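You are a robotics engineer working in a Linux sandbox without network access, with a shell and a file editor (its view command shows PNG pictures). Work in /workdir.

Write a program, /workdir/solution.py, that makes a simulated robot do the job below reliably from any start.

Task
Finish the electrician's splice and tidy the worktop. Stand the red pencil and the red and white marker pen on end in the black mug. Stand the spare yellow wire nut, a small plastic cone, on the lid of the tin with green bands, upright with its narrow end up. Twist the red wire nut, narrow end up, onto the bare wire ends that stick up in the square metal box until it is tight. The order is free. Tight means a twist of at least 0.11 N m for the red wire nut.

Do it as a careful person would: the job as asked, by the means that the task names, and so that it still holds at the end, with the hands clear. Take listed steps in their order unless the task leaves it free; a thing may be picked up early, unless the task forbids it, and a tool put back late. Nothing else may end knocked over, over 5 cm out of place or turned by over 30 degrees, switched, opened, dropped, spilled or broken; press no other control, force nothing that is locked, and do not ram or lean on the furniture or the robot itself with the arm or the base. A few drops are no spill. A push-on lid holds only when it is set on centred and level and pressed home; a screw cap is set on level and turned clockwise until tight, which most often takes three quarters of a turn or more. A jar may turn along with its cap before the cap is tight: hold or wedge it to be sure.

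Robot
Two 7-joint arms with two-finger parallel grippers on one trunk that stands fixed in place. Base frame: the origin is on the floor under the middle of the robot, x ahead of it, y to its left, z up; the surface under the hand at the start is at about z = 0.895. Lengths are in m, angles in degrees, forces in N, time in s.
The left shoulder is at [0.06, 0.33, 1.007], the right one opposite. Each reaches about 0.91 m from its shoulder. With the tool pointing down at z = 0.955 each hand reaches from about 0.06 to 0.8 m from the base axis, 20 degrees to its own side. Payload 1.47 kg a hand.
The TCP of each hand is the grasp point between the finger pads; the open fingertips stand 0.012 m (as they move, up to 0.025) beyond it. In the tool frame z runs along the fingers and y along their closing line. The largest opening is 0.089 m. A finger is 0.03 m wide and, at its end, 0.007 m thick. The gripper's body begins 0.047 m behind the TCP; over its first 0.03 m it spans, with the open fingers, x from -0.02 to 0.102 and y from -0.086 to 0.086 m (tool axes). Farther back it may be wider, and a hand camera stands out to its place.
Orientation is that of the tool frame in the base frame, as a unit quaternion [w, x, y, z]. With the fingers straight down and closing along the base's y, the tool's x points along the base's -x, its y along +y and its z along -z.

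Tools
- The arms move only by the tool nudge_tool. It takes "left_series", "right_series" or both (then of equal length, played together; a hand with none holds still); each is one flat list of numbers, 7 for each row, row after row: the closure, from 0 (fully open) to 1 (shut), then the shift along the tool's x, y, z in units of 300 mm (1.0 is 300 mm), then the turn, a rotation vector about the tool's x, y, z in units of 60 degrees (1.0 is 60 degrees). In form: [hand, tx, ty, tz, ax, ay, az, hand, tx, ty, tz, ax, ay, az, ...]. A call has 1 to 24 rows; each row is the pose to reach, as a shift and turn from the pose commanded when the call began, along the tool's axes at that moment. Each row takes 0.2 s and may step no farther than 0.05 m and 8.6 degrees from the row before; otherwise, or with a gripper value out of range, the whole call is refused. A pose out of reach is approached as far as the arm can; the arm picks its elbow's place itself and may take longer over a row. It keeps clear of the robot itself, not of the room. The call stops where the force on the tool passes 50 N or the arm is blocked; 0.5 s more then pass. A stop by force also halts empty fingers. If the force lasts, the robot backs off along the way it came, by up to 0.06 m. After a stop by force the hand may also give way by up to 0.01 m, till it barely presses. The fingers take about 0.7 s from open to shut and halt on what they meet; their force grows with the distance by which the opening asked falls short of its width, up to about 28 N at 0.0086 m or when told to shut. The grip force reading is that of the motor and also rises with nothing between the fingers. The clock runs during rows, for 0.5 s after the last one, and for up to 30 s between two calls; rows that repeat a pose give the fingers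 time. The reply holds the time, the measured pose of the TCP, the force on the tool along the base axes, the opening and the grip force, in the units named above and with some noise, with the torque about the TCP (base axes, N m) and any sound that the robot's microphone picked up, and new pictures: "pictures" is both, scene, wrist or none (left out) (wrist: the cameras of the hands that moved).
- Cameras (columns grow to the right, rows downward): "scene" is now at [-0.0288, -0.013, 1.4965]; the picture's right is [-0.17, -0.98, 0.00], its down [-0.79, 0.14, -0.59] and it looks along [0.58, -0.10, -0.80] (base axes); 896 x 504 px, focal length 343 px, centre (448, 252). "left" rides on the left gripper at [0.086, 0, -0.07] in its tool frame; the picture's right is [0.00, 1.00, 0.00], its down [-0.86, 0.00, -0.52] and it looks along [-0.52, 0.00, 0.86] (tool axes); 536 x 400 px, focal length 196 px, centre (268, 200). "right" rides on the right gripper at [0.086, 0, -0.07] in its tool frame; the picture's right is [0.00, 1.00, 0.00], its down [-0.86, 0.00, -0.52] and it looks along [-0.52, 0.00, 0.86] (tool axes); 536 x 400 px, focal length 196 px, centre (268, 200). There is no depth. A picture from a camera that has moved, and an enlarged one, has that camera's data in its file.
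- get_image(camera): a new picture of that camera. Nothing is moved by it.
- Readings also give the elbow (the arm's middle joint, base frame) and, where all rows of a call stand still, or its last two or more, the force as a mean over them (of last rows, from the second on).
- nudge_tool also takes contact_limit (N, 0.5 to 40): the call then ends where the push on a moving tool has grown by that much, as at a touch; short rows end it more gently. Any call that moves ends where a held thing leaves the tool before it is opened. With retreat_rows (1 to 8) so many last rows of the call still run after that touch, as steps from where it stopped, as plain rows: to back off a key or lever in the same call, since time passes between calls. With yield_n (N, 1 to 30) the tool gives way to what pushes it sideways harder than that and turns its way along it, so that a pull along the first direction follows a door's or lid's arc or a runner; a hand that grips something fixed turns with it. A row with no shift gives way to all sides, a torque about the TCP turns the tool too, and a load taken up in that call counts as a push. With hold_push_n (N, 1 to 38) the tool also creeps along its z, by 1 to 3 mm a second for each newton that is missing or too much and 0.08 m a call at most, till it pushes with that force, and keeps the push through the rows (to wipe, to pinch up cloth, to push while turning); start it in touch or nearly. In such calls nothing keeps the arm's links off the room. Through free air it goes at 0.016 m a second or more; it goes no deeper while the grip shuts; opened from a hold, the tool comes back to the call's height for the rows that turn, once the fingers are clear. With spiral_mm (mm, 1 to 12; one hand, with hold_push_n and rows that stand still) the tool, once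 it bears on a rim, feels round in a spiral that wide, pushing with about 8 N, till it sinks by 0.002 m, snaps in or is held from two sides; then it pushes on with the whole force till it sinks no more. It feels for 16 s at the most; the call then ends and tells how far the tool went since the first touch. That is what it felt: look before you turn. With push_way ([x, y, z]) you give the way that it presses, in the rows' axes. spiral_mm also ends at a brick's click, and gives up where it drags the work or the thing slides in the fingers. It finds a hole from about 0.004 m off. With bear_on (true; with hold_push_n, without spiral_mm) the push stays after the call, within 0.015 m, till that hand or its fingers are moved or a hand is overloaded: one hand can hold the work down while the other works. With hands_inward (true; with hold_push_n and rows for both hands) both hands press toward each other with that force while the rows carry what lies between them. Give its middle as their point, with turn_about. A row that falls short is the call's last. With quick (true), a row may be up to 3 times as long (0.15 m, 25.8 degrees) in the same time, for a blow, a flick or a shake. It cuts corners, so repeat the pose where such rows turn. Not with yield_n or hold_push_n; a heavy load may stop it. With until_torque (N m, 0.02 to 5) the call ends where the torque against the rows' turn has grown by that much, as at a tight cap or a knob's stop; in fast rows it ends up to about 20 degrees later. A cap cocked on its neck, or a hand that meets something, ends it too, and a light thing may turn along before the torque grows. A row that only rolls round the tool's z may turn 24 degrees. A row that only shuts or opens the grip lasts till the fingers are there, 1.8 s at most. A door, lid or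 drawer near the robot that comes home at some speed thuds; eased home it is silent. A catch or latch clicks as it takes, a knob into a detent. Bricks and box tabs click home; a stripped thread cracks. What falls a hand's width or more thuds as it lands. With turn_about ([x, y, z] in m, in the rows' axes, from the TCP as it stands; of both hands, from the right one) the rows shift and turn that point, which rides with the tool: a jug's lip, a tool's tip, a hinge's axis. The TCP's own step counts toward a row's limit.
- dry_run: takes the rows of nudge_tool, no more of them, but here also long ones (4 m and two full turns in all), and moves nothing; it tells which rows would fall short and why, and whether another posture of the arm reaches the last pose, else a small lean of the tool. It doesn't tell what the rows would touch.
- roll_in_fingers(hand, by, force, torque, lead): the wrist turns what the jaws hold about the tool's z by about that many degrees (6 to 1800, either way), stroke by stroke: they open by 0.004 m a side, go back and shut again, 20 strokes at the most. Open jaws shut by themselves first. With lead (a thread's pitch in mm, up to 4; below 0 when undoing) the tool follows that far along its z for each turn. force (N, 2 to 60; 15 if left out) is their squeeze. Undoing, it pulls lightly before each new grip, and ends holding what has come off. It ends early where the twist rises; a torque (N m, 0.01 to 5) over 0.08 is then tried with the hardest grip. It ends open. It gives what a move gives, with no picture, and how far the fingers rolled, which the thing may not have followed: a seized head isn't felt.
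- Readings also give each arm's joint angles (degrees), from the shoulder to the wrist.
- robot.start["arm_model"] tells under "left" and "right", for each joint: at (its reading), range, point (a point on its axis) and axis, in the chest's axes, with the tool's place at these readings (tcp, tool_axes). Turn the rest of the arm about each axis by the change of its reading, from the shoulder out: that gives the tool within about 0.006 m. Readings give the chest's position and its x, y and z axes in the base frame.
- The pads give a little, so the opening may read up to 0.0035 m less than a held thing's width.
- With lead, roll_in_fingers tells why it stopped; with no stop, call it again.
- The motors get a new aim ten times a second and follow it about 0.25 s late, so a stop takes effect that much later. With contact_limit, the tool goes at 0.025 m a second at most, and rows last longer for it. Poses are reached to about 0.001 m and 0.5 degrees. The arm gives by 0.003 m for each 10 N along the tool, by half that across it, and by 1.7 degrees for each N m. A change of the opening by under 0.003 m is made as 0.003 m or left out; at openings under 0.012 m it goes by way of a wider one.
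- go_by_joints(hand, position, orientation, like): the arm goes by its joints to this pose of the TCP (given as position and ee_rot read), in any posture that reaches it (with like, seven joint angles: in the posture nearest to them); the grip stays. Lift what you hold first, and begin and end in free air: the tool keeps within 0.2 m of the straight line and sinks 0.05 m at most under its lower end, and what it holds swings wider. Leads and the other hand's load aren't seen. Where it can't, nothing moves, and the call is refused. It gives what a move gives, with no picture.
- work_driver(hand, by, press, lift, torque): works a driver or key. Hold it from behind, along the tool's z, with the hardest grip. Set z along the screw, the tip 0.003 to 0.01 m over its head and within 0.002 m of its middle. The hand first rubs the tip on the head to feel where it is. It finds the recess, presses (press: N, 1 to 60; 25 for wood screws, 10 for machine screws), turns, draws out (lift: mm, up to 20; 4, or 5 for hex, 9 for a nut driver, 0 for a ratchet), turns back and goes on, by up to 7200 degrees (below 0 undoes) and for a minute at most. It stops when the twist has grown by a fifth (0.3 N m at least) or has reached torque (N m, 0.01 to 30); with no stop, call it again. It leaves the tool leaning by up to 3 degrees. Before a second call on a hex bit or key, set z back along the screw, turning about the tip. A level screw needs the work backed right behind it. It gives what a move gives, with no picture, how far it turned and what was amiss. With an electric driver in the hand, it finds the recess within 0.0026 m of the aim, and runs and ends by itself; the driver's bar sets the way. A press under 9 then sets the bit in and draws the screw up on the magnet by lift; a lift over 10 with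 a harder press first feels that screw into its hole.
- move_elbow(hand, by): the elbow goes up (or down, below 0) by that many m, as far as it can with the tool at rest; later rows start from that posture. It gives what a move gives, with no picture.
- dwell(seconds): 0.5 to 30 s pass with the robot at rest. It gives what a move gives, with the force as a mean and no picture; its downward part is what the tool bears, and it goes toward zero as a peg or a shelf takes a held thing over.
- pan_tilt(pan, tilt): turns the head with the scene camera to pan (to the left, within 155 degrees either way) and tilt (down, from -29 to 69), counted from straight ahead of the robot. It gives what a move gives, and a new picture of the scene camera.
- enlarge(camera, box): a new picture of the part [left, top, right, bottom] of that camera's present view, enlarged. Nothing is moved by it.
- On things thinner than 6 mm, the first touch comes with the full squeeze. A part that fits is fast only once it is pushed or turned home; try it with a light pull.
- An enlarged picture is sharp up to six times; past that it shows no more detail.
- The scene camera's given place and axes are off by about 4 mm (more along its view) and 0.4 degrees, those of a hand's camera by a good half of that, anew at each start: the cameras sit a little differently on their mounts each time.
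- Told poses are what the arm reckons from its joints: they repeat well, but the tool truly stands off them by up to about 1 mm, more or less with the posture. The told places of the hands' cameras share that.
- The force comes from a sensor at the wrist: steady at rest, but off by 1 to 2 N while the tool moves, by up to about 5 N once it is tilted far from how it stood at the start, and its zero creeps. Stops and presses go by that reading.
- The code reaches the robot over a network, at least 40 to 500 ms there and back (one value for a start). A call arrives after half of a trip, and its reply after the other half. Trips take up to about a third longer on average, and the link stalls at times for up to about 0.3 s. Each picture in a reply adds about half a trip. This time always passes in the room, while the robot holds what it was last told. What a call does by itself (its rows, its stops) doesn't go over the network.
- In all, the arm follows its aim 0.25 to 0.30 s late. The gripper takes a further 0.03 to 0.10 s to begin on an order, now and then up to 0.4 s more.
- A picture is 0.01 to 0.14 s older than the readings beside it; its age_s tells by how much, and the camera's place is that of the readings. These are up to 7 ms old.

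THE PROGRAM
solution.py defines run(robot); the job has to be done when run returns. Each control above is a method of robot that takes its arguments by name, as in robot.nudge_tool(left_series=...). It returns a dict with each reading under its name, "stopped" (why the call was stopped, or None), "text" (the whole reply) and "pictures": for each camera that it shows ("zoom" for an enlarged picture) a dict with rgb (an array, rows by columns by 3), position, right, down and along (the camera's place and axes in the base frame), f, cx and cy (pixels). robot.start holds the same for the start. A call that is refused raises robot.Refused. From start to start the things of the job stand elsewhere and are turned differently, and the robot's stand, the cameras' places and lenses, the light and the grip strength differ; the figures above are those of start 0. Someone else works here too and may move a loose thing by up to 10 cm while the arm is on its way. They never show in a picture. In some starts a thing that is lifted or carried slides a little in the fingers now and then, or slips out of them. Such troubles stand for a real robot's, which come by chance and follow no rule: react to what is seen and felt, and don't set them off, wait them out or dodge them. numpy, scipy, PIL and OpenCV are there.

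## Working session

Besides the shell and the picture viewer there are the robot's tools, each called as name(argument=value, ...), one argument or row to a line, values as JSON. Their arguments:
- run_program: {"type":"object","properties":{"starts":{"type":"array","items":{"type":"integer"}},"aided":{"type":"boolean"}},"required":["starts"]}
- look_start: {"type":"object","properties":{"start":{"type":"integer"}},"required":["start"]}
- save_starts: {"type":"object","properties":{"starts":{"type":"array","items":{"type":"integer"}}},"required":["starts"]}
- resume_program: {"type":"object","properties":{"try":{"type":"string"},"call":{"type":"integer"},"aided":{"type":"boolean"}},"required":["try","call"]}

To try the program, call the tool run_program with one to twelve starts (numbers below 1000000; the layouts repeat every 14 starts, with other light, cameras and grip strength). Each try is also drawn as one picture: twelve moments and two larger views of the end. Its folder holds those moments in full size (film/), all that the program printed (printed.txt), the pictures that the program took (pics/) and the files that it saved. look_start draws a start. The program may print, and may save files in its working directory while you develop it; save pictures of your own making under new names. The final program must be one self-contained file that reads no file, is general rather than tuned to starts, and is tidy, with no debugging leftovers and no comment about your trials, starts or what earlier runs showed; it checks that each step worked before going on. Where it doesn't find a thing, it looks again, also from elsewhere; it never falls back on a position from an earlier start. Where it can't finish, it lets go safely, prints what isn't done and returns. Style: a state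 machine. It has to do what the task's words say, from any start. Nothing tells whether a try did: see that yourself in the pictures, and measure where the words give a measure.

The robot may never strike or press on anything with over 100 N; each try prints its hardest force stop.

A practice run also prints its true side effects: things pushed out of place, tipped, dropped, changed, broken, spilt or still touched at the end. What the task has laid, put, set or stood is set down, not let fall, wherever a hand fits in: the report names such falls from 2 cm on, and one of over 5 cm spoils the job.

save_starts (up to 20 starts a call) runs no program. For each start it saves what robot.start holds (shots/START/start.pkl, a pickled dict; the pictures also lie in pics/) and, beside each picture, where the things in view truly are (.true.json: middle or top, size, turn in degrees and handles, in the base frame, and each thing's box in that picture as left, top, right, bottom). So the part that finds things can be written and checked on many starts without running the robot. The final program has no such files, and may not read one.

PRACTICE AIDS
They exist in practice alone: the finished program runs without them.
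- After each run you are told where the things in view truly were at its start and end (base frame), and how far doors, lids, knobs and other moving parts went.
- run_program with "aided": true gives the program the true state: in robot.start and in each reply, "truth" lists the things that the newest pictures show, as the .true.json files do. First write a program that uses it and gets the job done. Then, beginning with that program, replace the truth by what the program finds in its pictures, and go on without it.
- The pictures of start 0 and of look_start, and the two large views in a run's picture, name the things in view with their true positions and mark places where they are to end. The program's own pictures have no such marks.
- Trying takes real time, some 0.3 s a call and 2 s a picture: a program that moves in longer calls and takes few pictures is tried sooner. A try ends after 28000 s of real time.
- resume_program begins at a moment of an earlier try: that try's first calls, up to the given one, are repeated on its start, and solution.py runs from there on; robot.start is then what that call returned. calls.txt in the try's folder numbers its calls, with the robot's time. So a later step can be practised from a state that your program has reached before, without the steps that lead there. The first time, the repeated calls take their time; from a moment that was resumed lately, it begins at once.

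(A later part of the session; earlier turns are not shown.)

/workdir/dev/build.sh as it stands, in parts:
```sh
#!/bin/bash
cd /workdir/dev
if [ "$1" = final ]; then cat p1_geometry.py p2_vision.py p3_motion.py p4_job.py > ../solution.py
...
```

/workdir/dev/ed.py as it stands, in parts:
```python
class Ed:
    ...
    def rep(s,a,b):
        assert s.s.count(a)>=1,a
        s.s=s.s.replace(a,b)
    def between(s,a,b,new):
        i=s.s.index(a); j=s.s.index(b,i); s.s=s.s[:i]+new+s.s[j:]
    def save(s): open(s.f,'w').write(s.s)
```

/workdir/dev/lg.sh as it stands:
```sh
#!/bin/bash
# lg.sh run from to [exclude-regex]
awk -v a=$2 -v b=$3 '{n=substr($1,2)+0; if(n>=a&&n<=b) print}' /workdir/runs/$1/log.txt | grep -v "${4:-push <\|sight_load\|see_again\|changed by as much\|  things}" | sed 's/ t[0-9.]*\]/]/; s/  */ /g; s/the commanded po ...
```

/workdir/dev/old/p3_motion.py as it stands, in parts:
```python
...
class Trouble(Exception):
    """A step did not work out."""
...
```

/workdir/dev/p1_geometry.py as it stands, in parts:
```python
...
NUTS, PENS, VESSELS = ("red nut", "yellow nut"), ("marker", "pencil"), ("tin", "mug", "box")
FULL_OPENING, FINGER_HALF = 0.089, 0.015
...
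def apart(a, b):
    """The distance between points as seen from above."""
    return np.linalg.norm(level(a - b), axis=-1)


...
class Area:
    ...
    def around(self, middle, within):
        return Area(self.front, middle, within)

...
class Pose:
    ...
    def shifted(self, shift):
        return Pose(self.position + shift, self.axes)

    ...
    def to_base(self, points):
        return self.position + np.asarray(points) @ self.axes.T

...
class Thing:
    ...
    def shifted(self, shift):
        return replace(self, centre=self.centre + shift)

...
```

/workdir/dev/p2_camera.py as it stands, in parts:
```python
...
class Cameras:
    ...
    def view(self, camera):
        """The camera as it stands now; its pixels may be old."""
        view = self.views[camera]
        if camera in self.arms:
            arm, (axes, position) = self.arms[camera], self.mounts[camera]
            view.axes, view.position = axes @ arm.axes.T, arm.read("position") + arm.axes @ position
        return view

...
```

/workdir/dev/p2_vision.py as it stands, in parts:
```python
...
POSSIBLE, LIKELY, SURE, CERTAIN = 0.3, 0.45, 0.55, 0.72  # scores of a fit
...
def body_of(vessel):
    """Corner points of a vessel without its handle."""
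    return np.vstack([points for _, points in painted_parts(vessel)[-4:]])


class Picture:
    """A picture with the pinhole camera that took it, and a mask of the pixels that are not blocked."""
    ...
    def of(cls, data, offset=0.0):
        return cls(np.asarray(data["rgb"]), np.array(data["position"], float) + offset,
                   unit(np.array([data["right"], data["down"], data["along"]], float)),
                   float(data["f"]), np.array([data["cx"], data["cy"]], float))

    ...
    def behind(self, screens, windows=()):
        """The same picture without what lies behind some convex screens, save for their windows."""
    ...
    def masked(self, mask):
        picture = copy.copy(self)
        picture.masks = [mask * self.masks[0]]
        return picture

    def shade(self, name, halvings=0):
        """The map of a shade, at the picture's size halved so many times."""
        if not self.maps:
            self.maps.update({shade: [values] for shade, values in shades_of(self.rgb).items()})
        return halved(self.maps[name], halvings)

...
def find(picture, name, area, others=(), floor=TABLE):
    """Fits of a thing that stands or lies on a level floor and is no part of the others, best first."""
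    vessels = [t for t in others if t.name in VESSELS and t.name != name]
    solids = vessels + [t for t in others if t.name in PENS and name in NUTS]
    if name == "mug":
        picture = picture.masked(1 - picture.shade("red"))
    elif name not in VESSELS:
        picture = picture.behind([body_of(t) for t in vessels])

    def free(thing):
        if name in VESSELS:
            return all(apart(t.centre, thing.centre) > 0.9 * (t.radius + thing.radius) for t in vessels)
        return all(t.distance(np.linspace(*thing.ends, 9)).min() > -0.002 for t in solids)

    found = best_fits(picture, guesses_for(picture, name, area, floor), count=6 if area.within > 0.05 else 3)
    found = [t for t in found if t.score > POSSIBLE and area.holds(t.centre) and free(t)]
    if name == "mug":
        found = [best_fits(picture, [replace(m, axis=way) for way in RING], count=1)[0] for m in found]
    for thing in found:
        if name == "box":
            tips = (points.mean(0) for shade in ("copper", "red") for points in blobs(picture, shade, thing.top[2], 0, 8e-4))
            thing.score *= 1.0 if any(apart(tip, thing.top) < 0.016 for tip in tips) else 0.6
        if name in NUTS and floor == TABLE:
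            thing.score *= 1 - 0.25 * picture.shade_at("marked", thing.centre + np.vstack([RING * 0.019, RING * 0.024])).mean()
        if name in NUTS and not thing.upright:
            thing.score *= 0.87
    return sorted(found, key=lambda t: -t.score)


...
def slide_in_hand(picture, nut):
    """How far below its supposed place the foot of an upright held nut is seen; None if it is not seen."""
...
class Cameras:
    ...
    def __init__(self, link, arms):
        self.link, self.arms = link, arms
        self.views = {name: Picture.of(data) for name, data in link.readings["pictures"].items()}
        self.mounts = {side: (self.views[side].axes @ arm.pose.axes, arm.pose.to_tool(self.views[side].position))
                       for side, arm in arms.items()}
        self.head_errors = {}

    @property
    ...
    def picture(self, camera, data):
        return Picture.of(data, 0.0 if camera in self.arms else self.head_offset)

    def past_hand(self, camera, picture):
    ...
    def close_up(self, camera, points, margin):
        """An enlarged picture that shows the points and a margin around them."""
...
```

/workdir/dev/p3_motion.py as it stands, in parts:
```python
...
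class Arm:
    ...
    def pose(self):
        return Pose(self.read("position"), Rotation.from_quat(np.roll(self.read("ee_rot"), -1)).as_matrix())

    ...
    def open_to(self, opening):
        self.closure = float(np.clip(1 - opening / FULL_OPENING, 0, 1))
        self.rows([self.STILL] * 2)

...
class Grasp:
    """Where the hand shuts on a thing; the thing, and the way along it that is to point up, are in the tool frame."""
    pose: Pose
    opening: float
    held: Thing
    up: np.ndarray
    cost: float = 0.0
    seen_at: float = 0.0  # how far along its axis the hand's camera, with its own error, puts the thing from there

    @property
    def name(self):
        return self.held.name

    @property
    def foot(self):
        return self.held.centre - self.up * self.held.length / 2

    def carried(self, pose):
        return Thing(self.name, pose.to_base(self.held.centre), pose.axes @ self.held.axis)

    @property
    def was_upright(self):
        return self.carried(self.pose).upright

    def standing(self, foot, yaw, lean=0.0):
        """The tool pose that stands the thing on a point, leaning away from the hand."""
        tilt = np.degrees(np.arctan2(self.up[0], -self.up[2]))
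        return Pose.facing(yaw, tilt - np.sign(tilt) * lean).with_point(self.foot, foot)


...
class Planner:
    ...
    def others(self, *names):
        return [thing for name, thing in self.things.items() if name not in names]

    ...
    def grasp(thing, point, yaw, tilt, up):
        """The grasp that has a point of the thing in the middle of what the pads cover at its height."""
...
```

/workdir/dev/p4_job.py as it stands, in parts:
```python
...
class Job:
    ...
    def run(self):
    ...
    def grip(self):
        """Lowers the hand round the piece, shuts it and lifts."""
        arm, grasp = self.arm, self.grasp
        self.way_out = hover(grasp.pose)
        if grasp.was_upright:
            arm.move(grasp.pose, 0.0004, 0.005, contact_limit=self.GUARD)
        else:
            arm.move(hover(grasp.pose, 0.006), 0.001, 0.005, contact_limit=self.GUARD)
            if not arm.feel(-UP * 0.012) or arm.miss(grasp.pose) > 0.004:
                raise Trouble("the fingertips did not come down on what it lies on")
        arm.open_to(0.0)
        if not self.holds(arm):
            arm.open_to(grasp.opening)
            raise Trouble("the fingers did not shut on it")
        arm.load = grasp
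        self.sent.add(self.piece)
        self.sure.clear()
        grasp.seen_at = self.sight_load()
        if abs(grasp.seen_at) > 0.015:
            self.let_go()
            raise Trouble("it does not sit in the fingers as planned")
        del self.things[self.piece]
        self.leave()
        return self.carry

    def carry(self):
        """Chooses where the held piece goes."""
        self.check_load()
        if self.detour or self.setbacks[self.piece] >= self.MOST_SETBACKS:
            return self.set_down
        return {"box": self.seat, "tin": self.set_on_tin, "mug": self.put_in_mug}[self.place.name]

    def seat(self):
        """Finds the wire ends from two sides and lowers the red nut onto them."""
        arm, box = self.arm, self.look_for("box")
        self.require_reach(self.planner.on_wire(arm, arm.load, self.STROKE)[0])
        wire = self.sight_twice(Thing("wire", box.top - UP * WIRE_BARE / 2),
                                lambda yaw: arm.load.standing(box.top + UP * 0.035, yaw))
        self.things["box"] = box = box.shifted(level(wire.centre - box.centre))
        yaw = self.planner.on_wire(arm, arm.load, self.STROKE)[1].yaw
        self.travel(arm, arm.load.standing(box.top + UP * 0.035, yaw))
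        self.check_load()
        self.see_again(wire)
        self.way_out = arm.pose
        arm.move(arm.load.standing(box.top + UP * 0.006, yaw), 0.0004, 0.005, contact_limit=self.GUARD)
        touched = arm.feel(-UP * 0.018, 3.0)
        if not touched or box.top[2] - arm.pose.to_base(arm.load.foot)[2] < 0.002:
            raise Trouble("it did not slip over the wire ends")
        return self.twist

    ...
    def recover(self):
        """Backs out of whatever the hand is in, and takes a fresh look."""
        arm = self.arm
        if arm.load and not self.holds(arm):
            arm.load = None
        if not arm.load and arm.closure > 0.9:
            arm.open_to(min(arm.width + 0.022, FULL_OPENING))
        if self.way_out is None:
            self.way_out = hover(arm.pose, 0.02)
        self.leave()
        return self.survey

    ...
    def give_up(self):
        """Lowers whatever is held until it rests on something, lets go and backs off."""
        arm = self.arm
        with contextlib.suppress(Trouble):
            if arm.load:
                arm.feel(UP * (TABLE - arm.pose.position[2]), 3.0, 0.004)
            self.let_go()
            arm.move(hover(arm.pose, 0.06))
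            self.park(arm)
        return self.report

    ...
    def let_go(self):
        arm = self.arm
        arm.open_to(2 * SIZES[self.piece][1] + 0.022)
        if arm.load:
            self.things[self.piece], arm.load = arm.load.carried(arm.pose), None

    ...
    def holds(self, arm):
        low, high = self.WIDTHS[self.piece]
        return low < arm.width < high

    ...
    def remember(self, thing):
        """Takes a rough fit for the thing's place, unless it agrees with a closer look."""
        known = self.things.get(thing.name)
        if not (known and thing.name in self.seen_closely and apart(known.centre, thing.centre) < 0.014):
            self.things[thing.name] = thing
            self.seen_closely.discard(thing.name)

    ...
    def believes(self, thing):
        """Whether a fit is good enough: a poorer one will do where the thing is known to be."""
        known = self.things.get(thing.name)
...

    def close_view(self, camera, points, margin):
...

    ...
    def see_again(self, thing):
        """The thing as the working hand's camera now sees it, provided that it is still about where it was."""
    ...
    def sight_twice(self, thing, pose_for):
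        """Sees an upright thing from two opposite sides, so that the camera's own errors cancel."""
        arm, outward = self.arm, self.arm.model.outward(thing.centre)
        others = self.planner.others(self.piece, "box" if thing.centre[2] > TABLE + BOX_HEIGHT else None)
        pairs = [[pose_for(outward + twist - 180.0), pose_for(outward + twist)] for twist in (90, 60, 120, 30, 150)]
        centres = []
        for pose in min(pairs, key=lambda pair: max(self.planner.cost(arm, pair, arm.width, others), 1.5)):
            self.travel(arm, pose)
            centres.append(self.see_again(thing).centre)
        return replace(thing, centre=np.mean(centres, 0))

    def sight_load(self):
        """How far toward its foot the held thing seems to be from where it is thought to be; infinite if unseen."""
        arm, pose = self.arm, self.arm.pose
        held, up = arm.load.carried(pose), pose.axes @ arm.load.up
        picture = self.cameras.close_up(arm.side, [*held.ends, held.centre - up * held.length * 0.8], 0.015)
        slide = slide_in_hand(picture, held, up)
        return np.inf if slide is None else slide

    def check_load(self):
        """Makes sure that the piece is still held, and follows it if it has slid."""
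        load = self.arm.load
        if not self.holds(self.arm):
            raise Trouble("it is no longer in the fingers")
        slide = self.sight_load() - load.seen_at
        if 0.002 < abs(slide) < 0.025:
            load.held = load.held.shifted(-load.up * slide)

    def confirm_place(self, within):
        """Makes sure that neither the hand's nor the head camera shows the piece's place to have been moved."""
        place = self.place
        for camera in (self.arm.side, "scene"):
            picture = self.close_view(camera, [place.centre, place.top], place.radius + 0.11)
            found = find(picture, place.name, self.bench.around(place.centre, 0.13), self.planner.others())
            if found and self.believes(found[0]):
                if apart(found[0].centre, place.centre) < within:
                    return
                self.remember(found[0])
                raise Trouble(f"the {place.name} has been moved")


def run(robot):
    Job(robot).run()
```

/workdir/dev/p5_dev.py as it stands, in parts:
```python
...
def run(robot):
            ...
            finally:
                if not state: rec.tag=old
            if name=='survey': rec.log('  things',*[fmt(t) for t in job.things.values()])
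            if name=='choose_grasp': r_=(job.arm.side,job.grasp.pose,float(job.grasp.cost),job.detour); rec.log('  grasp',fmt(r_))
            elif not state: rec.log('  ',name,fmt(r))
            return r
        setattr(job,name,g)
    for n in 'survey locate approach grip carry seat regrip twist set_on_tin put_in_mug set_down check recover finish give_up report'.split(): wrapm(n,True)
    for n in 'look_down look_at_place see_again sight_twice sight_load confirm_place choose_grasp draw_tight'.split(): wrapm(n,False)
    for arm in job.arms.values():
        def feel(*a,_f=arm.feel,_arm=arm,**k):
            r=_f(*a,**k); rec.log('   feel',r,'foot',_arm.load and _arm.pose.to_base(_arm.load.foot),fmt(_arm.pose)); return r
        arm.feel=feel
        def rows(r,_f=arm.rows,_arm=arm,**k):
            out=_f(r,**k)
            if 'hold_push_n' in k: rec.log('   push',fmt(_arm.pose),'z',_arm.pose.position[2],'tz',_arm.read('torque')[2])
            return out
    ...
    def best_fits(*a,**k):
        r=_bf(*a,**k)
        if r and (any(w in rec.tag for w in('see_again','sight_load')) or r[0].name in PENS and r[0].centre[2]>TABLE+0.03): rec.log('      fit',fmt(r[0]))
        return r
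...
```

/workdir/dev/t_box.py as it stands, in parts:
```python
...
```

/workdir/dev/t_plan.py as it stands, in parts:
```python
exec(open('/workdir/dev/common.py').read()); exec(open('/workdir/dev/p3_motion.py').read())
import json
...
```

```bash
cd /workdir/dev; cat > /tmp/e2.py <<'E'
import sys; sys.path.insert(0,'/workdir/dev')
from ed import Ed
v=Ed('/workdir/dev/p2_vision.py')
v.rep('''    if name == "mug":
        picture = picture.masked(1 - picture.shade("red"))
    elif name not in VESSELS:
        picture = picture.behind([body_of(t) for t in vessels])
''','''    picture = picture.behind([body_of(t) for t in vessels])
    if name == "mug":
        picture = picture.masked(1 - picture.shade("red"))
''')
v.rep('''        self.head_errors = {}
''','''        self.head_errors = {}  # for things seen both ways, from the head's place for it to a hand's
        self.hand_errors = {side: np.zeros(3) for side in arms}  # by how much a camera misplaces things, in the tool frame
''')
v.rep('''        return Picture.of(data, 0.0 if camera in self.arms else self.head_offset)
''','''        if camera in self.arms:
            return Picture.of(data, -self.arms[camera].pose.axes @ self.hand_errors[camera])
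        return Picture.of(data, self.head_offset)
''')
v.save()
m=Ed('/workdir/dev/p3_motion.py')
m.rep('''    seen_at: float = 0.0  # how far along its axis the hand's camera, with its own error, puts the thing from there
''','''    misses: int = 0  # how often its delivery has failed
''')
m.save()
j=Ed('/workdir/dev/p4_job.py')
j.rep('''        grasp.seen_at = self.sight_load()
        if abs(grasp.seen_at) > 0.015:
            self.let_go()
            raise Trouble("it does not sit in the fingers as planned")
''','')
j.rep('''        if self.detour or self.setbacks[self.piece] >= self.MOST_SETBACKS:
            return self.set_down
''','''        if self.detour or self.arm.load.misses >= 2 or self.setbacks[self.piece] >= self.MOST_SETBACKS:
            return self.set_down
''')
j.rep('''        self.check_load()
        self.see_again(wire)
''','''        self.check_load()
        self.follow_slide()
        self.see_again(wire)
''')
j.rep('''arm.pose.to_base(arm.load.foot)[2] < 0.002:''','''arm.pose.to_base(arm.load.foot)[2] < 0.0015:''')
j.rep('''        if not arm.load and arm.closure > 0.9:
            arm.open_to(min(arm.width + 0.022, FULL_OPENING))
''','''        if arm.load:
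            arm.load.misses += 1
        elif arm.closure > 0.9:
            arm.open_to(min(arm.width + 0.022, FULL_OPENING))
''')
j.rep('''        """Sees an upright thing from two opposite sides, so that the camera's own errors cancel."""''',
'''        """Sees an upright thing from two opposite sides, so that the camera's own error cancels and is learnt."""''')
j.rep('''        return replace(thing, centre=np.mean(centres, 0))
''','''        self.cameras.hand_errors[arm.side] += (centres[1] - centres[0]) / 2 @ arm.pose.axes
        return replace(thing, centre=np.mean(centres, 0))
''')
j.between('    def sight_load(self):','\n\ndef run(robot)','''    def check_load(self):
        if not self.holds(self.arm):
            raise Trouble("it is no longer in the fingers")

    def follow_slide(self):
        """Looks at the held nut, and corrects its place in the hand if it has slid."""
        arm, load = self.arm, self.arm.load
        nut = load.carried(arm.pose)
        slide = slide_in_hand(self.cameras.close_up(arm.side, nut.ends, 0.02), nut)
        if slide is None:
            raise Trouble("it is not seen in the fingers")
        load.held = load.held.shifted(-load.up * slide)

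    def confirm_place(self, within):
        """Makes sure that the piece's place has not been moved, by the hand's camera or else the head's."""
        place, elsewhere = self.place, []
        for camera in (self.arm.side, "scene"):
            picture = self.close_view(camera, [place.centre, place.top], place.radius + 0.11)
            found = find(picture, place.name, self.bench.around(place.centre, 0.13), self.planner.others())
            if any(apart(t.centre, place.centre) < within and self.believes(t) for t in found):
                return
            elsewhere += [t for t in found if t.score > SURE]
        if elsewhere:
            self.remember(max(elsewhere, key=lambda t: t.score))
            raise Trouble(f"the {place.name} has been moved")
''')
j.save()
d=Ed('/workdir/dev/p5_dev.py')
d.rep('sight_twice sight_load','sight_twice follow_slide')
d.rep("'see_again','sight_load'","'see_again',")
d.save()
E
python3 /tmp/e2.py; python3 t_box.py 012_start{6,9,10,11,12,13} 011_start2 | cut -c1-150; ./build.sh; cd ..; W=200 dev/lg.sh 012_start9 150 190 'push <\|fit <\|find\|see_again\|sight_load\|things'
```

```text
012_start6 truefit 0.66 wire None [(0.66, 9), (0.37, 192), (0.28, 384), (0.28, 209), (0.28, 386), (0.25, 243)]
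012_start9 truefit 0.67 wire 0.7 [(0.67, 4), (0.37, 230), (0.36, 227), (0.28, 352), (0.28, 352), (0.27, 193)]
012_start10 truefit 0.63 wire 0.53 [(0.6, 7), (0.35, 209), (0.35, 208), (0.28, 352), (0.28, 179), (0.25, 276)]
012_start11 truefit 0.86 wire 0.51 [(0.86, 9), (0.34, 243), (0.32, 223), (0.3, 172), (0.29, 183), (0.28, 352)]
012_start12 truefit 0.78 wire None [(0.78, 5), (0.36, 238), (0.36, 238), (0.29, 183), (0.28, 217), (0.27, 378)]
012_start13 truefit 0.69 wire 0.38 [(0.69, 9), (0.44, 568), (0.31, 184), (0.27, 199), (0.27, 778), (0.27, 375)]
011_start2 truefit 0.72 wire 0.67 [(0.72, 14), (0.34, 170), (0.32, 185), (0.3, 311), (0.28, 420), (0.27, 278)]
[151] STATE grip marker right q [ 69 22 -6 93 -25 58 81]
[153] stopped nudge_tool stopped in row 5 (right hand): the force on the tool changed by as much as was asked;
[153] feel True foot None <pose [0.404 0.184 0.923] yaw -7 tilt 25>
[155] TRUTH in hand marker [-1.6 0.9 0.5] tilt 0 thought 0 w 0.0169
[156] stopped nudge_tool stopped in row 4 (right hand): the held thing left the tool; 
[156] TROUBLE the right hand was stopped: stopped in row 4 (right hand): the held thing left the tool; 
[156] STATE recover marker right q [ 68 22 -6 92 -25 59 81]
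[158] STATE survey marker right q [ 68 21 -5 90 -24 62 80]
[167] STATE locate marker right q [-44 -22 1 96 0 106 -63]
[172] look_down <mug [0.505 0.34 0.895] ax [ 0.97 -0.23 0. ] s0.80 err [ 1.5 -0.1]>
[172] look_at_place None
[175] look_down <marker [0.453 0.177 0.904] ax [ 0.99 -0.13 0. ] s0.88 err [1. 0.9]>
[175] grasp (right, <pose [0.397 0.184 0.923] yaw -7 tilt 25>, 0.1241, False)
[175] STATE approach marker right q [52 8 1 93 0 64 0]
[179] STATE grip marker right q [ 66 22 -2 92 -27 60 84]
[181] stopped nudge_tool stopped in row 6 (right hand): the force on the tool changed by as much as was asked;
[181] feel True foot None <pose [0.398 0.183 0.922] yaw -8 tilt 25>
[183] TRUTH in hand marker [-1.6 1.5 -0.6] tilt 0 thought 0 w 0.0169
[184] STATE carry marker right q [ 65 22 -1 92 -27 61 84]
[185] TRUTH in hand marker [-1.5 1. -0.2] tilt 1 thought 0 w 0.0169
[185] STATE put_in_mug marker right q [ 65 22 -1 92 -27 61 84]
[186] REFUSED go_by_joints it found no way there; nothing moved [ 54. 38. -4. 50. 36. 46. 138.] [0.494 0.333 1.205]
```

```bash
cd /workdir; for f in runs/0{09,10,11,12}_start*/log.txt; do grep -B12 "left the tool\|no longer in the fingers" $f | grep "STATE\|TROUBLE" | tail -2 | cut -c1-110 | sed "s|^|$(dirname $f | cut -c6-) |"; done; grep -n -i "slip\|slid\|moved\|someone" runs/012_start9/*.txt runs/012_start8/printed.txt | grep -v log.txt | head -5; ls runs/012_start9
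```

```text
010_start0 [154 t197.9] STATE grip pencil left q [  46   18   -2  108   72   51 -111]
010_start0 [161 t208.1] TROUBLE the left hand was stopped: stopped in row 4 (left hand): the held thing left the tool; th
011_start0 [105 t153.9] STATE set_on_tin yellow nut right q [-15 -14   4 135  11  46 -33]
011_start0 [123 t172.2] TROUBLE the right arm was stopped: stopped (right hand): the held thing left the tool; the comman
011_start3 [224 t304.7] STATE put_in_mug pencil left q [ 28   0   7 126   3  29  -6]
011_start3 [225 t306.6] TROUBLE the left arm was stopped: stopped (left hand): the held thing left the tool; the commande
012_start12 [169 t232.6] STATE grip marker left q [   2   -2  -40  128   54   58 -111]
012_start12 [175 t241.3] TROUBLE the left hand was stopped: stopped in row 4 (left hand): the held thing left the tool; th
012_start9 [151 t227.8] STATE grip marker right q [ 69  22  -6  93 -25  58  81]
012_start9 [156 t236.1] TROUBLE the right hand was stopped: stopped in row 4 (right hand): the held thing left the tool; 
runs/012_start8/printed.txt:1:red nut: it did not slip over the wire ends
calls.txt
film
film.png
log.txt
pics
printed.txt
rec.pkl
solution.pygrep: runs/009_start*/log.txt: No such file or directory
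```

run_program(
  starts=[20,21,22,23,24,25,26,27,28,29,30,31],
  aided=true,
)

```text
start 20: the program ran to its end; ended at 304 s after 223 calls; force stops 0; side effects: none; picture: runs/013_start20/film.png
truly, at the start (base frame, m): pencil middle [0.603, -0.181, 0.899], turned -1.0 degrees; mug2 top [0.459, 0.295, 0.902], turned -16.0 degrees; marker pen middle [0.643, 0.073, 0.904], turned -151.0 degrees; yellow wire nut middle [0.658, -0.287, 0.908], turned 122.0 degrees; enamel tin middle [0.525, -0.305, 0.955], turned 105.0 degrees; junction box middle [0.65, 0.19, 0.925], turned 180.0 degrees; spare mug middle [0.476, 0.29, 0.942], turned -16.0 degrees; red wire nut middle [0.52, 0.15, 0.908], turned 180.0 degrees; brass knob middle [0.7, -0.23, 0.91], turned 180.0 degrees; long driver bit middle [0.685, -0.05, 0.898], turned -92.0 degrees
truly, at the end (base frame, m): pencil middle [0.44, 0.296, 0.973], turned 20.0 degrees; mug2 top [0.459, 0.295, 0.902], turned -16.0 degrees; marker pen middle [0.445, 0.287, 0.967], turned -143.0 degrees; yellow wire nut middle [0.525, -0.305, 1.028], turned 45.0 degrees; enamel tin middle [0.525, -0.305, 0.955], turned 105.0 degrees; junction box middle [0.65, 0.191, 0.925], turned 179.0 degrees; spare mug middle [0.476, 0.29, 0.942], turned -16.0 degrees
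truly, parts that move: flat battery release tab slides from 0 (shut) to 2 (open) mm: -0 at the start, -0 to -0 on the way, -0 at the end; peninsula end upper drawer slides from 0 (shut) to 434 (open) mm: 0 at the start, 0 to 0 on the way, 0 at the end; driver battery release tab slides from 0 (shut) to 2 (open) mm: -0 at the start, -0 to -0 on the way, -0 at the end; fourth hinge screw slides from 0 (shut) to 13 (open) mm: 13 at the start, 13 to 13 on the way, 13 at the end; third hinge screw slides from 0 (shut) to 13 (open) mm: 13 at the start, 13 to 13 on the way, 13 at the end; drill battery release tab slides from 0 (shut) to 2 (open) mm: -0 at the start, -0 to -0 on the way, -0 at the end; impact driver direction slider slides from 0 (shut) to 8 (open) mm: 0 at the start, 0 to 0 on the way, 0 at the end; cordless drill direction slider slides from 0 (shut) to 8 (open) mm: 0 at the start, 0 to 0 on the way, 0 at the end
yellow nut: the yellow nut is no longer where it was
The job is done.

start 21: the program ran to its end; ended at 519 s after 477 calls; force stops 0; side effects: wire nut tipped; splice box was pushed out of place; picture: runs/013_start21/film.png
truly, at the start (base frame, m): pencil middle [0.516, -0.097, 0.899], turned -28.0 degrees; mug2 top [0.658, 0.488, 0.902], turned -100.0 degrees; marker pen middle [0.545, 0.335, 0.904], turned -2.0 degrees; yellow wire nut middle [0.466, -0.386, 0.908], turned -100.0 degrees; enamel tin middle [0.624, -0.236, 0.955], turned 59.0 degrees; junction box middle [0.509, 0.195, 0.925], turned -87.0 degrees; red wire nut middle [0.57, 0.05, 0.908], turned -180.0 degrees
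truly, at the end (base frame, m): pencil middle [0.675, 0.478, 0.973], turned 125.0 degrees; mug2 top [0.658, 0.488, 0.902], turned -100.0 degrees; marker pen middle [0.666, 0.472, 0.968], turned 121.0 degrees; yellow wire nut middle [0.624, -0.234, 1.028], turned -84.0 degrees; enamel tin middle [0.624, -0.236, 0.955], turned 59.0 degrees; junction box middle [0.643, 0.15, 0.925], turned -152.0 degrees
truly, parts that move: flat battery release tab slides from 0 (shut) to 2 (open) mm: -0 at the start, -0 to -0 on the way, -0 at the end; peninsula end upper drawer slides from 0 (shut) to 434 (open) mm: 0 at the start, 0 to 0 on the way, 0 at the end; second hinge screw slides from 0 (shut) to 13 (open) mm: 0 at the start, 0 to 0 on the way, 0 at the end; first hinge screw slides from 0 (shut) to 13 (open) mm: 0 at the start, 0 to 0 on the way, 0 at the end; third hinge screw slides from 0 (shut) to 13 (open) mm: 13 at the start, 13 to 13 on the way, 13 at the end; driver battery release tab slides from 0 (shut) to 2 (open) mm: -0 at the start, -0 to -0 on the way, -0 at the end; impact driver direction slider slides from 0 (shut) to 8 (open) mm: 0 at the start, 0 to 0 on the way, 0 at the end; impact driver trigger slides from 0 (shut) to 8 (open) mm: -0 at the start, -0 to -0 on the way, -0 at the end
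red nut: it did not slip over the wire ends
red nut: the fingers did not shut on it
red nut: the red nut is nowhere to be seen
red nut: the red nut is nowhere to be seen
Not done: the red wire nut is not tight on the wire ends.

start 22: the program ran to its end; ended at 366 s after 219 calls; force stops 0; side effects: none; picture: runs/013_start22/film.png
truly, at the start (base frame, m): pencil middle [0.622, -0.062, 0.899], turned 95.0 degrees; mug2 top [0.541, 0.333, 0.902], turned 83.0 degrees; marker pen middle [0.681, 0.431, 0.904], turned 76.0 degrees; yellow wire nut middle [0.578, -0.089, 0.908], turned -166.0 degrees; enamel tin middle [0.511, -0.265, 0.955], turned 107.0 degrees; junction box middle [0.672, 0.135, 0.925], turned 91.0 degrees; spare mug middle [0.543, 0.351, 0.942], turned 83.0 degrees; red wire nut middle [0.57, 0.1, 0.908], turned 180.0 degrees
truly, at the end (base frame, m): pencil middle [0.549, 0.304, 0.985], turned -94.0 degrees; mug2 top [0.541, 0.333, 0.902], turned 83.0 degrees; marker pen middle [0.534, 0.35, 0.969], turned 114.0 degrees; yellow wire nut middle [0.568, -0.307, 1.028], turned -152.0 degrees; enamel tin middle [0.567, -0.308, 0.955], turned 106.0 degrees; junction box middle [0.672, 0.134, 0.925], turned 92.0 degrees; spare mug middle [0.543, 0.351, 0.942], turned 83.0 degrees
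truly, parts that move: flat battery release tab slides from 0 (shut) to 2 (open) mm: -0 at the start, -0 to -0 on the way, -0 at the end; peninsula end upper drawer slides from 0 (shut) to 434 (open) mm: 0 at the start, 0 to 0 on the way, 0 at the end; driver battery release tab slides from 0 (shut) to 2 (open) mm: -0 at the start, -0 to -0 on the way, -0 at the end; peninsula middle first door turns from 0 (shut) to 100 (open) degrees: 0 at the start, 0 to 0 on the way, 0 at the end; impact driver direction slider slides from 0 (shut) to 8 (open) mm: 0 at the start, 0 to 0 on the way, 0 at the end; cordless drill direction slider slides from 0 (shut) to 8 (open) mm: 0 at the start, 0 to 0 on the way, 0 at the end
The job is done.

start 23: the program ran to its end; ended at 237 s after 159 calls; force stops 0; side effects: none; picture: runs/013_start23/film.png
truly, at the start (base frame, m): pencil middle [0.618, -0.221, 0.899], turned 71.0 degrees; mug2 top [0.504, 0.34, 0.902], turned -14.0 degrees; marker pen middle [0.458, 0.177, 0.904], turned -5.0 degrees; yellow wire nut middle [0.555, -0.361, 0.908], turned 101.0 degrees; enamel tin middle [0.457, -0.365, 0.955], turned -136.0 degrees; junction box middle [0.627, 0.093, 0.925], turned -115.0 degrees; red wire nut middle [0.52, 0.1, 0.908], turned 180.0 degrees; spare mug middle [0.522, 0.335, 0.942], turned -14.0 degrees
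truly, at the end (base frame, m): pencil middle [0.618, -0.221, 0.899], turned 71.0 degrees; mug2 top [0.504, 0.34, 0.902], turned -14.0 degrees; marker pen middle [0.458, 0.177, 0.904], turned -5.0 degrees; enamel tin middle [0.457, -0.365, 0.955], turned -136.0 degrees; junction box middle [0.628, 0.092, 0.925], turned -113.0 degrees; brass knob middle [0.7, -0.28, 0.91], turned 180.0 degrees
truly, parts that move: flat battery release tab slides from 0 (shut) to 2 (open) mm: -0 at the start, -0 to -0 on the way, -0 at the end; peninsula end upper drawer slides from 0 (shut) to 434 (open) mm: 0 at the start, 0 to 0 on the way, 0 at the end
yellow nut: the left hand fell short of its place
yellow nut: the left hand fell short of its place
yellow nut: the left hand fell short of its place
yellow nut: the left hand fell short of its place
yellow nut: the left hand fell short of its place
yellow nut: the left hand fell short of its place
yellow nut: the left hand fell short of its place
yellow nut: the left hand fell short of its place
yellow nut: the left hand fell short of its place
yellow nut: the left hand fell short of its place
yellow nut: the left hand fell short of its place
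yellow nut: the left hand fell short of its place
yellow nut: the left hand fell short of its place
yellow nut: the left hand fell short of its place
yellow nut: the left hand fell short of its place
yellow nut: the left hand fell short of its place
Not done: the yellow wire nut does not stand on the tin.
Not done: the marker pen does not stand in the mug.
Not done: the pencil does not stand in the mug.

start 24: the program ran to its end; ended at 369 s after 223 calls; force stops 0; side effects: none; picture: runs/013_start24/film.png
truly, at the start (base frame, m): pencil middle [0.564, -0.107, 0.899], turned 91.0 degrees; mug2 top [0.639, 0.269, 0.902], turned 87.0 degrees; marker pen middle [0.52, 0.25, 0.904], turned 72.0 degrees; yellow wire nut middle [0.45, -0.338, 0.908], turned -170.0 degrees; enamel tin middle [0.553, -0.305, 0.955], turned -93.0 degrees; junction box middle [0.653, 0.098, 0.925], turned -112.0 degrees; red wire nut middle [0.52, 0.1, 0.908], turned 180.0 degrees; spare mug middle [0.64, 0.287, 0.942], turned 87.0 degrees
truly, at the end (base frame, m): pencil middle [0.62, 0.265, 0.974], turned -153.0 degrees; mug2 top [0.639, 0.269, 0.902], turned 87.0 degrees; marker pen middle [0.644, 0.252, 0.967], turned 104.0 degrees; yellow wire nut middle [0.553, -0.306, 1.028], turned -19.0 degrees; enamel tin middle [0.553, -0.305, 0.955], turned -93.0 degrees; junction box middle [0.653, 0.098, 0.925], turned -110.0 degrees
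truly, parts that move: peninsula end upper drawer slides from 0 (shut) to 434 (open) mm: 0 at the start, 0 to 0 on the way, 0 at the end; flat battery release tab slides from 0 (shut) to 2 (open) mm: -0 at the start, -0 to -0 on the way, -0 at the end; driver battery release tab slides from 0 (shut) to 2 (open) mm: -0 at the start, -0 to -0 on the way, -0 at the end; peninsula middle second door turns from 0 (shut) to 100 (open) degrees: 0 at the start, 0 to 0 on the way, 0 at the end; impact driver direction slider slides from 0 (shut) to 8 (open) mm: 0 at the start, 0 to 0 on the way, 0 at the end
The job is done.

start 25: the program ran to its end; ended at 370 s after 225 calls; force stops 0; side effects: none; picture: runs/013_start25/film.png
truly, at the start (base frame, m): pencil middle [0.372, 0.111, 0.899], turned -72.0 degrees; mug2 top [0.554, 0.521, 0.902], turned -150.0 degrees; marker pen middle [0.488, 0.346, 0.904], turned 134.0 degrees; yellow wire nut middle [0.632, -0.165, 0.908], turned 114.0 degrees; enamel tin middle [0.634, -0.333, 0.955], turned -15.0 degrees; junction box middle [0.55, 0.141, 0.925], turned -169.0 degrees; red wire nut middle [0.47, 0.15, 0.908], turned 180.0 degrees; long driver bit middle [0.635, -0.05, 0.898], turned -92.0 degrees; brass knob middle [0.65, -0.23, 0.91], turned 180.0 degrees
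truly, at the end (base frame, m): pencil middle [0.547, 0.5, 0.975], turned -83.0 degrees; mug2 top [0.554, 0.521, 0.902], turned -150.0 degrees; marker pen middle [0.56, 0.504, 0.968], turned 104.0 degrees; yellow wire nut middle [0.636, -0.332, 1.028], turned 100.0 degrees; enamel tin middle [0.634, -0.333, 0.955], turned -15.0 degrees; junction box middle [0.55, 0.141, 0.925], turned -167.0 degrees; spare mug middle [0.539, 0.512, 0.942], turned -150.0 degrees
truly, parts that move: flat battery release tab slides from 0 (shut) to 2 (open) mm: -0 at the start, -0 to -0 on the way, -0 at the end; peninsula end upper drawer slides from 0 (shut) to 434 (open) mm: 0 at the start, 0 to 0 on the way, 0 at the end; driver battery release tab slides from 0 (shut) to 2 (open) mm: -0 at the start, -0 to -0 on the way, -0 at the end; cordless drill direction slider slides from 0 (shut) to 8 (open) mm: 0 at the start, 0 to 0 on the way, 0 at the end; impact driver direction slider slides from 0 (shut) to 8 (open) mm: 0 at the start, 0 to 0 on the way, 0 at the end; impact driver trigger slides from 0 (shut) to 8 (open) mm: -0 at the start, -0 to -0 on the way, -0 at the end; second hinge screw slides from 0 (shut) to 13 (open) mm: 0 at the start, 0 to 0 on the way, 0 at the end; first hinge screw slides from 0 (shut) to 13 (open) mm: 0 at the start, 0 to 0 on the way, 0 at the end
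The job is done.

start 26: the program ran to its end; ended at 361 s after 207 calls; force stops 0; side effects: none; picture: runs/013_start26/film.png
truly, at the start (base frame, m): pencil middle [0.476, 0.187, 0.899], turned 86.0 degrees; mug2 top [0.587, 0.27, 0.902], turned 86.0 degrees; marker pen middle [0.554, 0.467, 0.904], turned -41.0 degrees; yellow wire nut middle [0.522, -0.215, 0.908], turned 76.0 degrees; enamel tin middle [0.559, -0.359, 0.955], turned -69.0 degrees; junction box middle [0.621, 0.151, 0.925], turned -164.0 degrees; red wire nut middle [0.52, 0.15, 0.908], turned 180.0 degrees; spare mug middle [0.588, 0.288, 0.942], turned 86.0 degrees
truly, at the end (base frame, m): pencil middle [0.592, 0.252, 0.973], turned 89.0 degrees; mug2 top [0.587, 0.27, 0.902], turned 86.0 degrees; marker pen middle [0.58, 0.254, 0.968], turned 70.0 degrees; yellow wire nut middle [0.56, -0.357, 1.028], turned 81.0 degrees; enamel tin middle [0.559, -0.359, 0.955], turned -69.0 degrees; junction box middle [0.622, 0.15, 0.925], turned -161.0 degrees
truly, parts that move: flat battery release tab slides from 0 (shut) to 2 (open) mm: -0 at the start, -0 to -0 on the way, -0 at the end; peninsula end upper drawer slides from 0 (shut) to 434 (open) mm: 0 at the start, 0 to 0 on the way, 0 at the end; driver battery release tab slides from 0 (shut) to 2 (open) mm: -0 at the start, -0 to -0 on the way, -0 at the end; impact driver direction slider slides from 0 (shut) to 8 (open) mm: 0 at the start, 0 to 0 on the way, 0 at the end; impact driver trigger slides from 0 (shut) to 8 (open) mm: -0 at the start, -0 to -0 on the way, -0 at the end; drill battery release tab slides from 0 (shut) to 2 (open) mm: -0 at the start, -0 to -0 on the way, -0 at the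 end; cordless drill direction slider slides from 0 (shut) to 8 (open) mm: 0 at the start, 0 to 0 on the way, 0 at the end; peninsula end second drawer slides from 0 (shut) to 434 (open) mm: 0 at the start, 0 to 0 on the way, 0 at the end
The job is done.

start 27: the program ran to its end; ended at 335 s after 209 calls; force stops 0; side effects: none; picture: runs/013_start27/film.png
truly, at the start (base frame, m): pencil middle [0.568, -0.082, 0.899], turned 28.0 degrees; mug2 top [0.566, 0.254, 0.902], turned -164.0 degrees; marker pen middle [0.519, 0.43, 0.904], turned 163.0 degrees; yellow wire nut middle [0.425, -0.116, 0.908], turned 62.0 degrees; enamel tin middle [0.538, -0.241, 0.955], turned -4.0 degrees; junction box middle [0.659, 0.122, 0.925], turned 179.0 degrees; spare mug middle [0.549, 0.249, 0.942], turned -164.0 degrees; red wire nut middle [0.52, 0.1, 0.908], turned -180.0 degrees
truly, at the end (base frame, m): pencil middle [0.553, 0.268, 0.973], turned -64.0 degrees; mug2 top [0.566, 0.254, 0.902], turned -164.0 degrees; marker pen middle [0.567, 0.274, 0.969], turned 103.0 degrees; yellow wire nut middle [0.539, -0.244, 1.028], turned 49.0 degrees; enamel tin middle [0.538, -0.241, 0.955], turned -4.0 degrees; junction box middle [0.659, 0.122, 0.925], turned -180.0 degrees
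truly, parts that move: peninsula end upper drawer slides from 0 (shut) to 434 (open) mm: 0 at the start, 0 to 0 on the way, 0 at the end; flat battery release tab slides from 0 (shut) to 2 (open) mm: -0 at the start, -0 to -0 on the way, -0 at the end; peninsula middle first door turns from 0 (shut) to 100 (open) degrees: 0 at the start, 0 to 0 on the way, 0 at the end; driver battery release tab slides from 0 (shut) to 2 (open) mm: -0 at the start, -0 to -0 on the way, -0 at the end; fourth hinge screw slides from 0 (shut) to 13 (open) mm: 13 at the start, 13 to 13 on the way, 13 at the end; third hinge screw slides from 0 (shut) to 13 (open) mm: 13 at the start, 13 to 13 on the way, 13 at the end; impact driver direction slider slides from 0 (shut) to 8 (open) mm: 0 at the start, 0 to 0 on the way, 0 at the end; peninsula end second drawer slides from 0 (shut) to 434 (open) mm: 0 at the start, 0 to 0 on the way, 0 at the end
The job is done.

start 28: the program ran to its end; ended at 501 s after 317 calls; force stops 0; side effects: none; picture: runs/013_start28/film.png
truly, at the start (base frame, m): pencil middle [0.384, -0.253, 0.899], turned -108.0 degrees; mug2 top [0.496, 0.421, 0.902], turned 103.0 degrees; marker pen middle [0.456, 0.223, 0.904], turned 70.0 degrees; yellow wire nut middle [0.51, -0.395, 0.908], turned -92.0 degrees; enamel tin middle [0.63, -0.475, 0.955], turned -28.0 degrees; junction box middle [0.593, 0.02, 0.925], turned -161.0 degrees; red wire nut middle [0.47, 0.05, 0.908], turned 180.0 degrees; spare mug middle [0.492, 0.438, 0.942], turned 103.0 degrees; long driver bit middle [0.635, -0.15, 0.898], turned -92.0 degrees
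truly, at the end (base frame, m): pencil middle [0.498, 0.452, 0.987], turned -108.0 degrees; mug2 top [0.496, 0.421, 0.902], turned 103.0 degrees; marker pen middle [0.48, 0.412, 0.968], turned 14.0 degrees; yellow wire nut middle [0.632, -0.476, 1.028], turned 27.0 degrees; enamel tin middle [0.63, -0.475, 0.955], turned -28.0 degrees; junction box middle [0.593, 0.021, 0.925], turned -160.0 degrees; spare mug middle [0.492, 0.438, 0.942], turned 103.0 degrees
truly, parts that move: flat battery release tab slides from 0 (shut) to 2 (open) mm: -0 at the start, -0 to -0 on the way, -0 at the end; peninsula end upper drawer slides from 0 (shut) to 434 (open) mm: 0 at the start, 0 to 0 on the way, 0 at the end; driver battery release tab slides from 0 (shut) to 2 (open) mm: -0 at the start, -0 to -0 on the way, -0 at the end; impact driver direction slider slides from 0 (shut) to 8 (open) mm: 0 at the start, 0 to 0 on the way, 0 at the end; impact driver trigger slides from 0 (shut) to 8 (open) mm: -0 at the start, -0 to -0 on the way, -0 at the end; fourth hinge screw slides from 0 (shut) to 13 (open) mm: 13 at the start, 13 to 13 on the way, 13 at the end; cordless drill direction slider slides from 0 (shut) to 8 (open) mm: 0 at the start, 0 to 0 on the way, 0 at the end; drill battery release tab slides from 0 (shut) to 2 (open) mm: -0 at the start, -0 to -0 on the way, -0 at the end
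yellow nut: the right arm was stopped: stopped (right hand): the held thing left the tool; the commanded pose is now the measured one
marker: the left hand was stopped: stopped in row 4 (left hand): the held thing left the tool; the commanded pose is now the measured one
The job is done.

start 29: the program ran to its end; ended at 349 s after 219 calls; force stops 0; side effects: none; picture: runs/013_start29/film.png
truly, at the start (base frame, m): pencil middle [0.487, -0.233, 0.899], turned -147.0 degrees; mug2 top [0.605, 0.328, 0.902], turned 8.0 degrees; marker pen middle [0.519, 0.354, 0.904], turned 79.0 degrees; yellow wire nut middle [0.603, -0.109, 0.908], turned -98.0 degrees; enamel tin middle [0.566, -0.014, 0.955], turned 96.0 degrees; junction box middle [0.622, 0.168, 0.925], turned 178.0 degrees; red wire nut middle [0.52, 0.1, 0.908], turned 180.0 degrees; spare mug middle [0.623, 0.33, 0.942], turned 8.0 degrees; long driver bit middle [0.685, -0.1, 0.898], turned -92.0 degrees
truly, at the end (base frame, m): pencil middle [0.603, 0.308, 0.973], turned 60.0 degrees; mug2 top [0.605, 0.328, 0.902], turned 8.0 degrees; marker pen middle [0.603, 0.345, 0.968], turned 99.0 degrees; yellow wire nut middle [0.567, -0.016, 1.028], turned -97.0 degrees; enamel tin middle [0.566, -0.014, 0.955], turned 96.0 degrees; junction box middle [0.623, 0.167, 0.925], turned 179.0 degrees
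truly, parts that move: flat battery release tab slides from 0 (shut) to 2 (open) mm: -0 at the start, -0 to -0 on the way, -0 at the end; peninsula end upper drawer slides from 0 (shut) to 434 (open) mm: 0 at the start, 0 to 0 on the way, 0 at the end; driver battery release tab slides from 0 (shut) to 2 (open) mm: -0 at the start, -0 to -0 on the way, -0 at the end; third hinge screw slides from 0 (shut) to 13 (open) mm: 13 at the start, 13 to 13 on the way, 13 at the end; peninsula end second drawer slides from 0 (shut) to 434 (open) mm: 0 at the start, 0 to 0 on the way, 0 at the end
The job is done.

start 30: the program ran to its end; ended at 431 s after 232 calls; force stops 0; side effects: none; picture: runs/013_start30/film.png
truly, at the start (base frame, m): pencil middle [0.594, -0.062, 0.899], turned -138.0 degrees; mug2 top [0.468, 0.412, 0.902], turned 59.0 degrees; marker pen middle [0.601, 0.141, 0.904], turned 101.0 degrees; yellow wire nut middle [0.498, -0.304, 0.908], turned 28.0 degrees; enamel tin middle [0.606, -0.327, 0.955], turned -3.0 degrees; junction box middle [0.622, 0.356, 0.925], turned -88.0 degrees; red wire nut middle [0.52, 0.1, 0.908], turned 180.0 degrees; spare mug middle [0.477, 0.427, 0.942], turned 59.0 degrees; long driver bit middle [0.685, -0.1, 0.898], turned -92.0 degrees; brass knob middle [0.7, -0.28, 0.91], turned 180.0 degrees
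truly, at the end (base frame, m): pencil middle [0.475, 0.393, 0.988], turned -148.0 degrees; mug2 top [0.468, 0.412, 0.902], turned 59.0 degrees; marker pen middle [0.459, 0.426, 0.968], turned 134.0 degrees; yellow wire nut middle [0.605, -0.328, 1.028], turned -48.0 degrees; enamel tin middle [0.606, -0.327, 0.955], turned -3.0 degrees; junction box middle [0.625, 0.355, 0.925], turned -86.0 degrees; spare mug middle [0.477, 0.427, 0.942], turned 59.0 degrees
truly, parts that move: flat battery release tab slides from 0 (shut) to 2 (open) mm: -0 at the start, -0 to -0 on the way, -0 at the end; peninsula end upper drawer slides from 0 (shut) to 434 (open) mm: 0 at the start, 0 to 0 on the way, 0 at the end; driver battery release tab slides from 0 (shut) to 2 (open) mm: -0 at the start, -0 to -0 on the way, -0 at the end; peninsula middle second door turns from 0 (shut) to 100 (open) degrees: 0 at the start, 0 to 0 on the way, 0 at the end; impact driver direction slider slides from 0 (shut) to 8 (open) mm: 0 at the start, 0 to 0 on the way, 0 at the end; second hinge screw slides from 0 (shut) to 13 (open) mm: 0 at the start, 0 to 0 on the way, 0 at the end; cordless drill direction slider slides from 0 (shut) to 8 (open) mm: 0 at the start, 0 to 0 on the way, 0 at the end
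marker: the fingers did not shut on it
The job is done.

start 31: the program ran to its end; ended at 345 s after 215 calls; force stops 0; side effects: none; picture: runs/013_start31/film.png
truly, at the start (base frame, m): pencil middle [0.58, 0.026, 0.899], turned -33.0 degrees; mug2 top [0.589, 0.312, 0.902], turned -89.0 degrees; marker pen middle [0.553, 0.413, 0.904], turned 153.0 degrees; yellow wire nut middle [0.504, -0.108, 0.908], turned 58.0 degrees; enamel tin middle [0.566, -0.298, 0.955], turned 99.0 degrees; junction box middle [0.65, 0.14, 0.925], turned 180.0 degrees; red wire nut middle [0.52, 0.1, 0.908], turned 180.0 degrees; spare mug middle [0.589, 0.294, 0.942], turned -89.0 degrees
truly, at the end (base frame, m): pencil middle [0.576, 0.283, 0.987], turned 37.0 degrees; mug2 top [0.589, 0.312, 0.902], turned -89.0 degrees; marker pen middle [0.591, 0.329, 0.968], turned 92.0 degrees; yellow wire nut middle [0.566, -0.3, 1.028], turned -15.0 degrees; enamel tin middle [0.566, -0.298, 0.955], turned 99.0 degrees; junction box middle [0.652, 0.14, 0.925], turned -178.0 degrees
truly, parts that move: peninsula end upper drawer slides from 0 (shut) to 434 (open) mm: 0 at the start, 0 to 0 on the way, 0 at the end; flat battery release tab slides from 0 (shut) to 2 (open) mm: -0 at the start, -0 to -0 on the way, -0 at the end; impact driver direction slider slides from 0 (shut) to 8 (open) mm: 0 at the start, 0 to 0 on the way, 0 at the end; driver battery release tab slides from 0 (shut) to 2 (open) mm: -0 at the start, -0 to -0 on the way, -0 at the end; peninsula middle first door turns from 0 (shut) to 100 (open) degrees: 0 at the start, 0 to 0 on the way, 0 at the end; fourth hinge screw slides from 0 (shut) to 13 (open) mm: 13 at the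 start, 13 to 13 on the way, 13 at the end; cordless drill direction slider slides from 0 (shut) to 8 (open) mm: 0 at the start, 0 to 0 on the way, 0 at the end; third hinge screw slides from 0 (shut) to 13 (open) mm: 13 at the start, 13 to 13 on the way, 13 at the end
The job is done.
```

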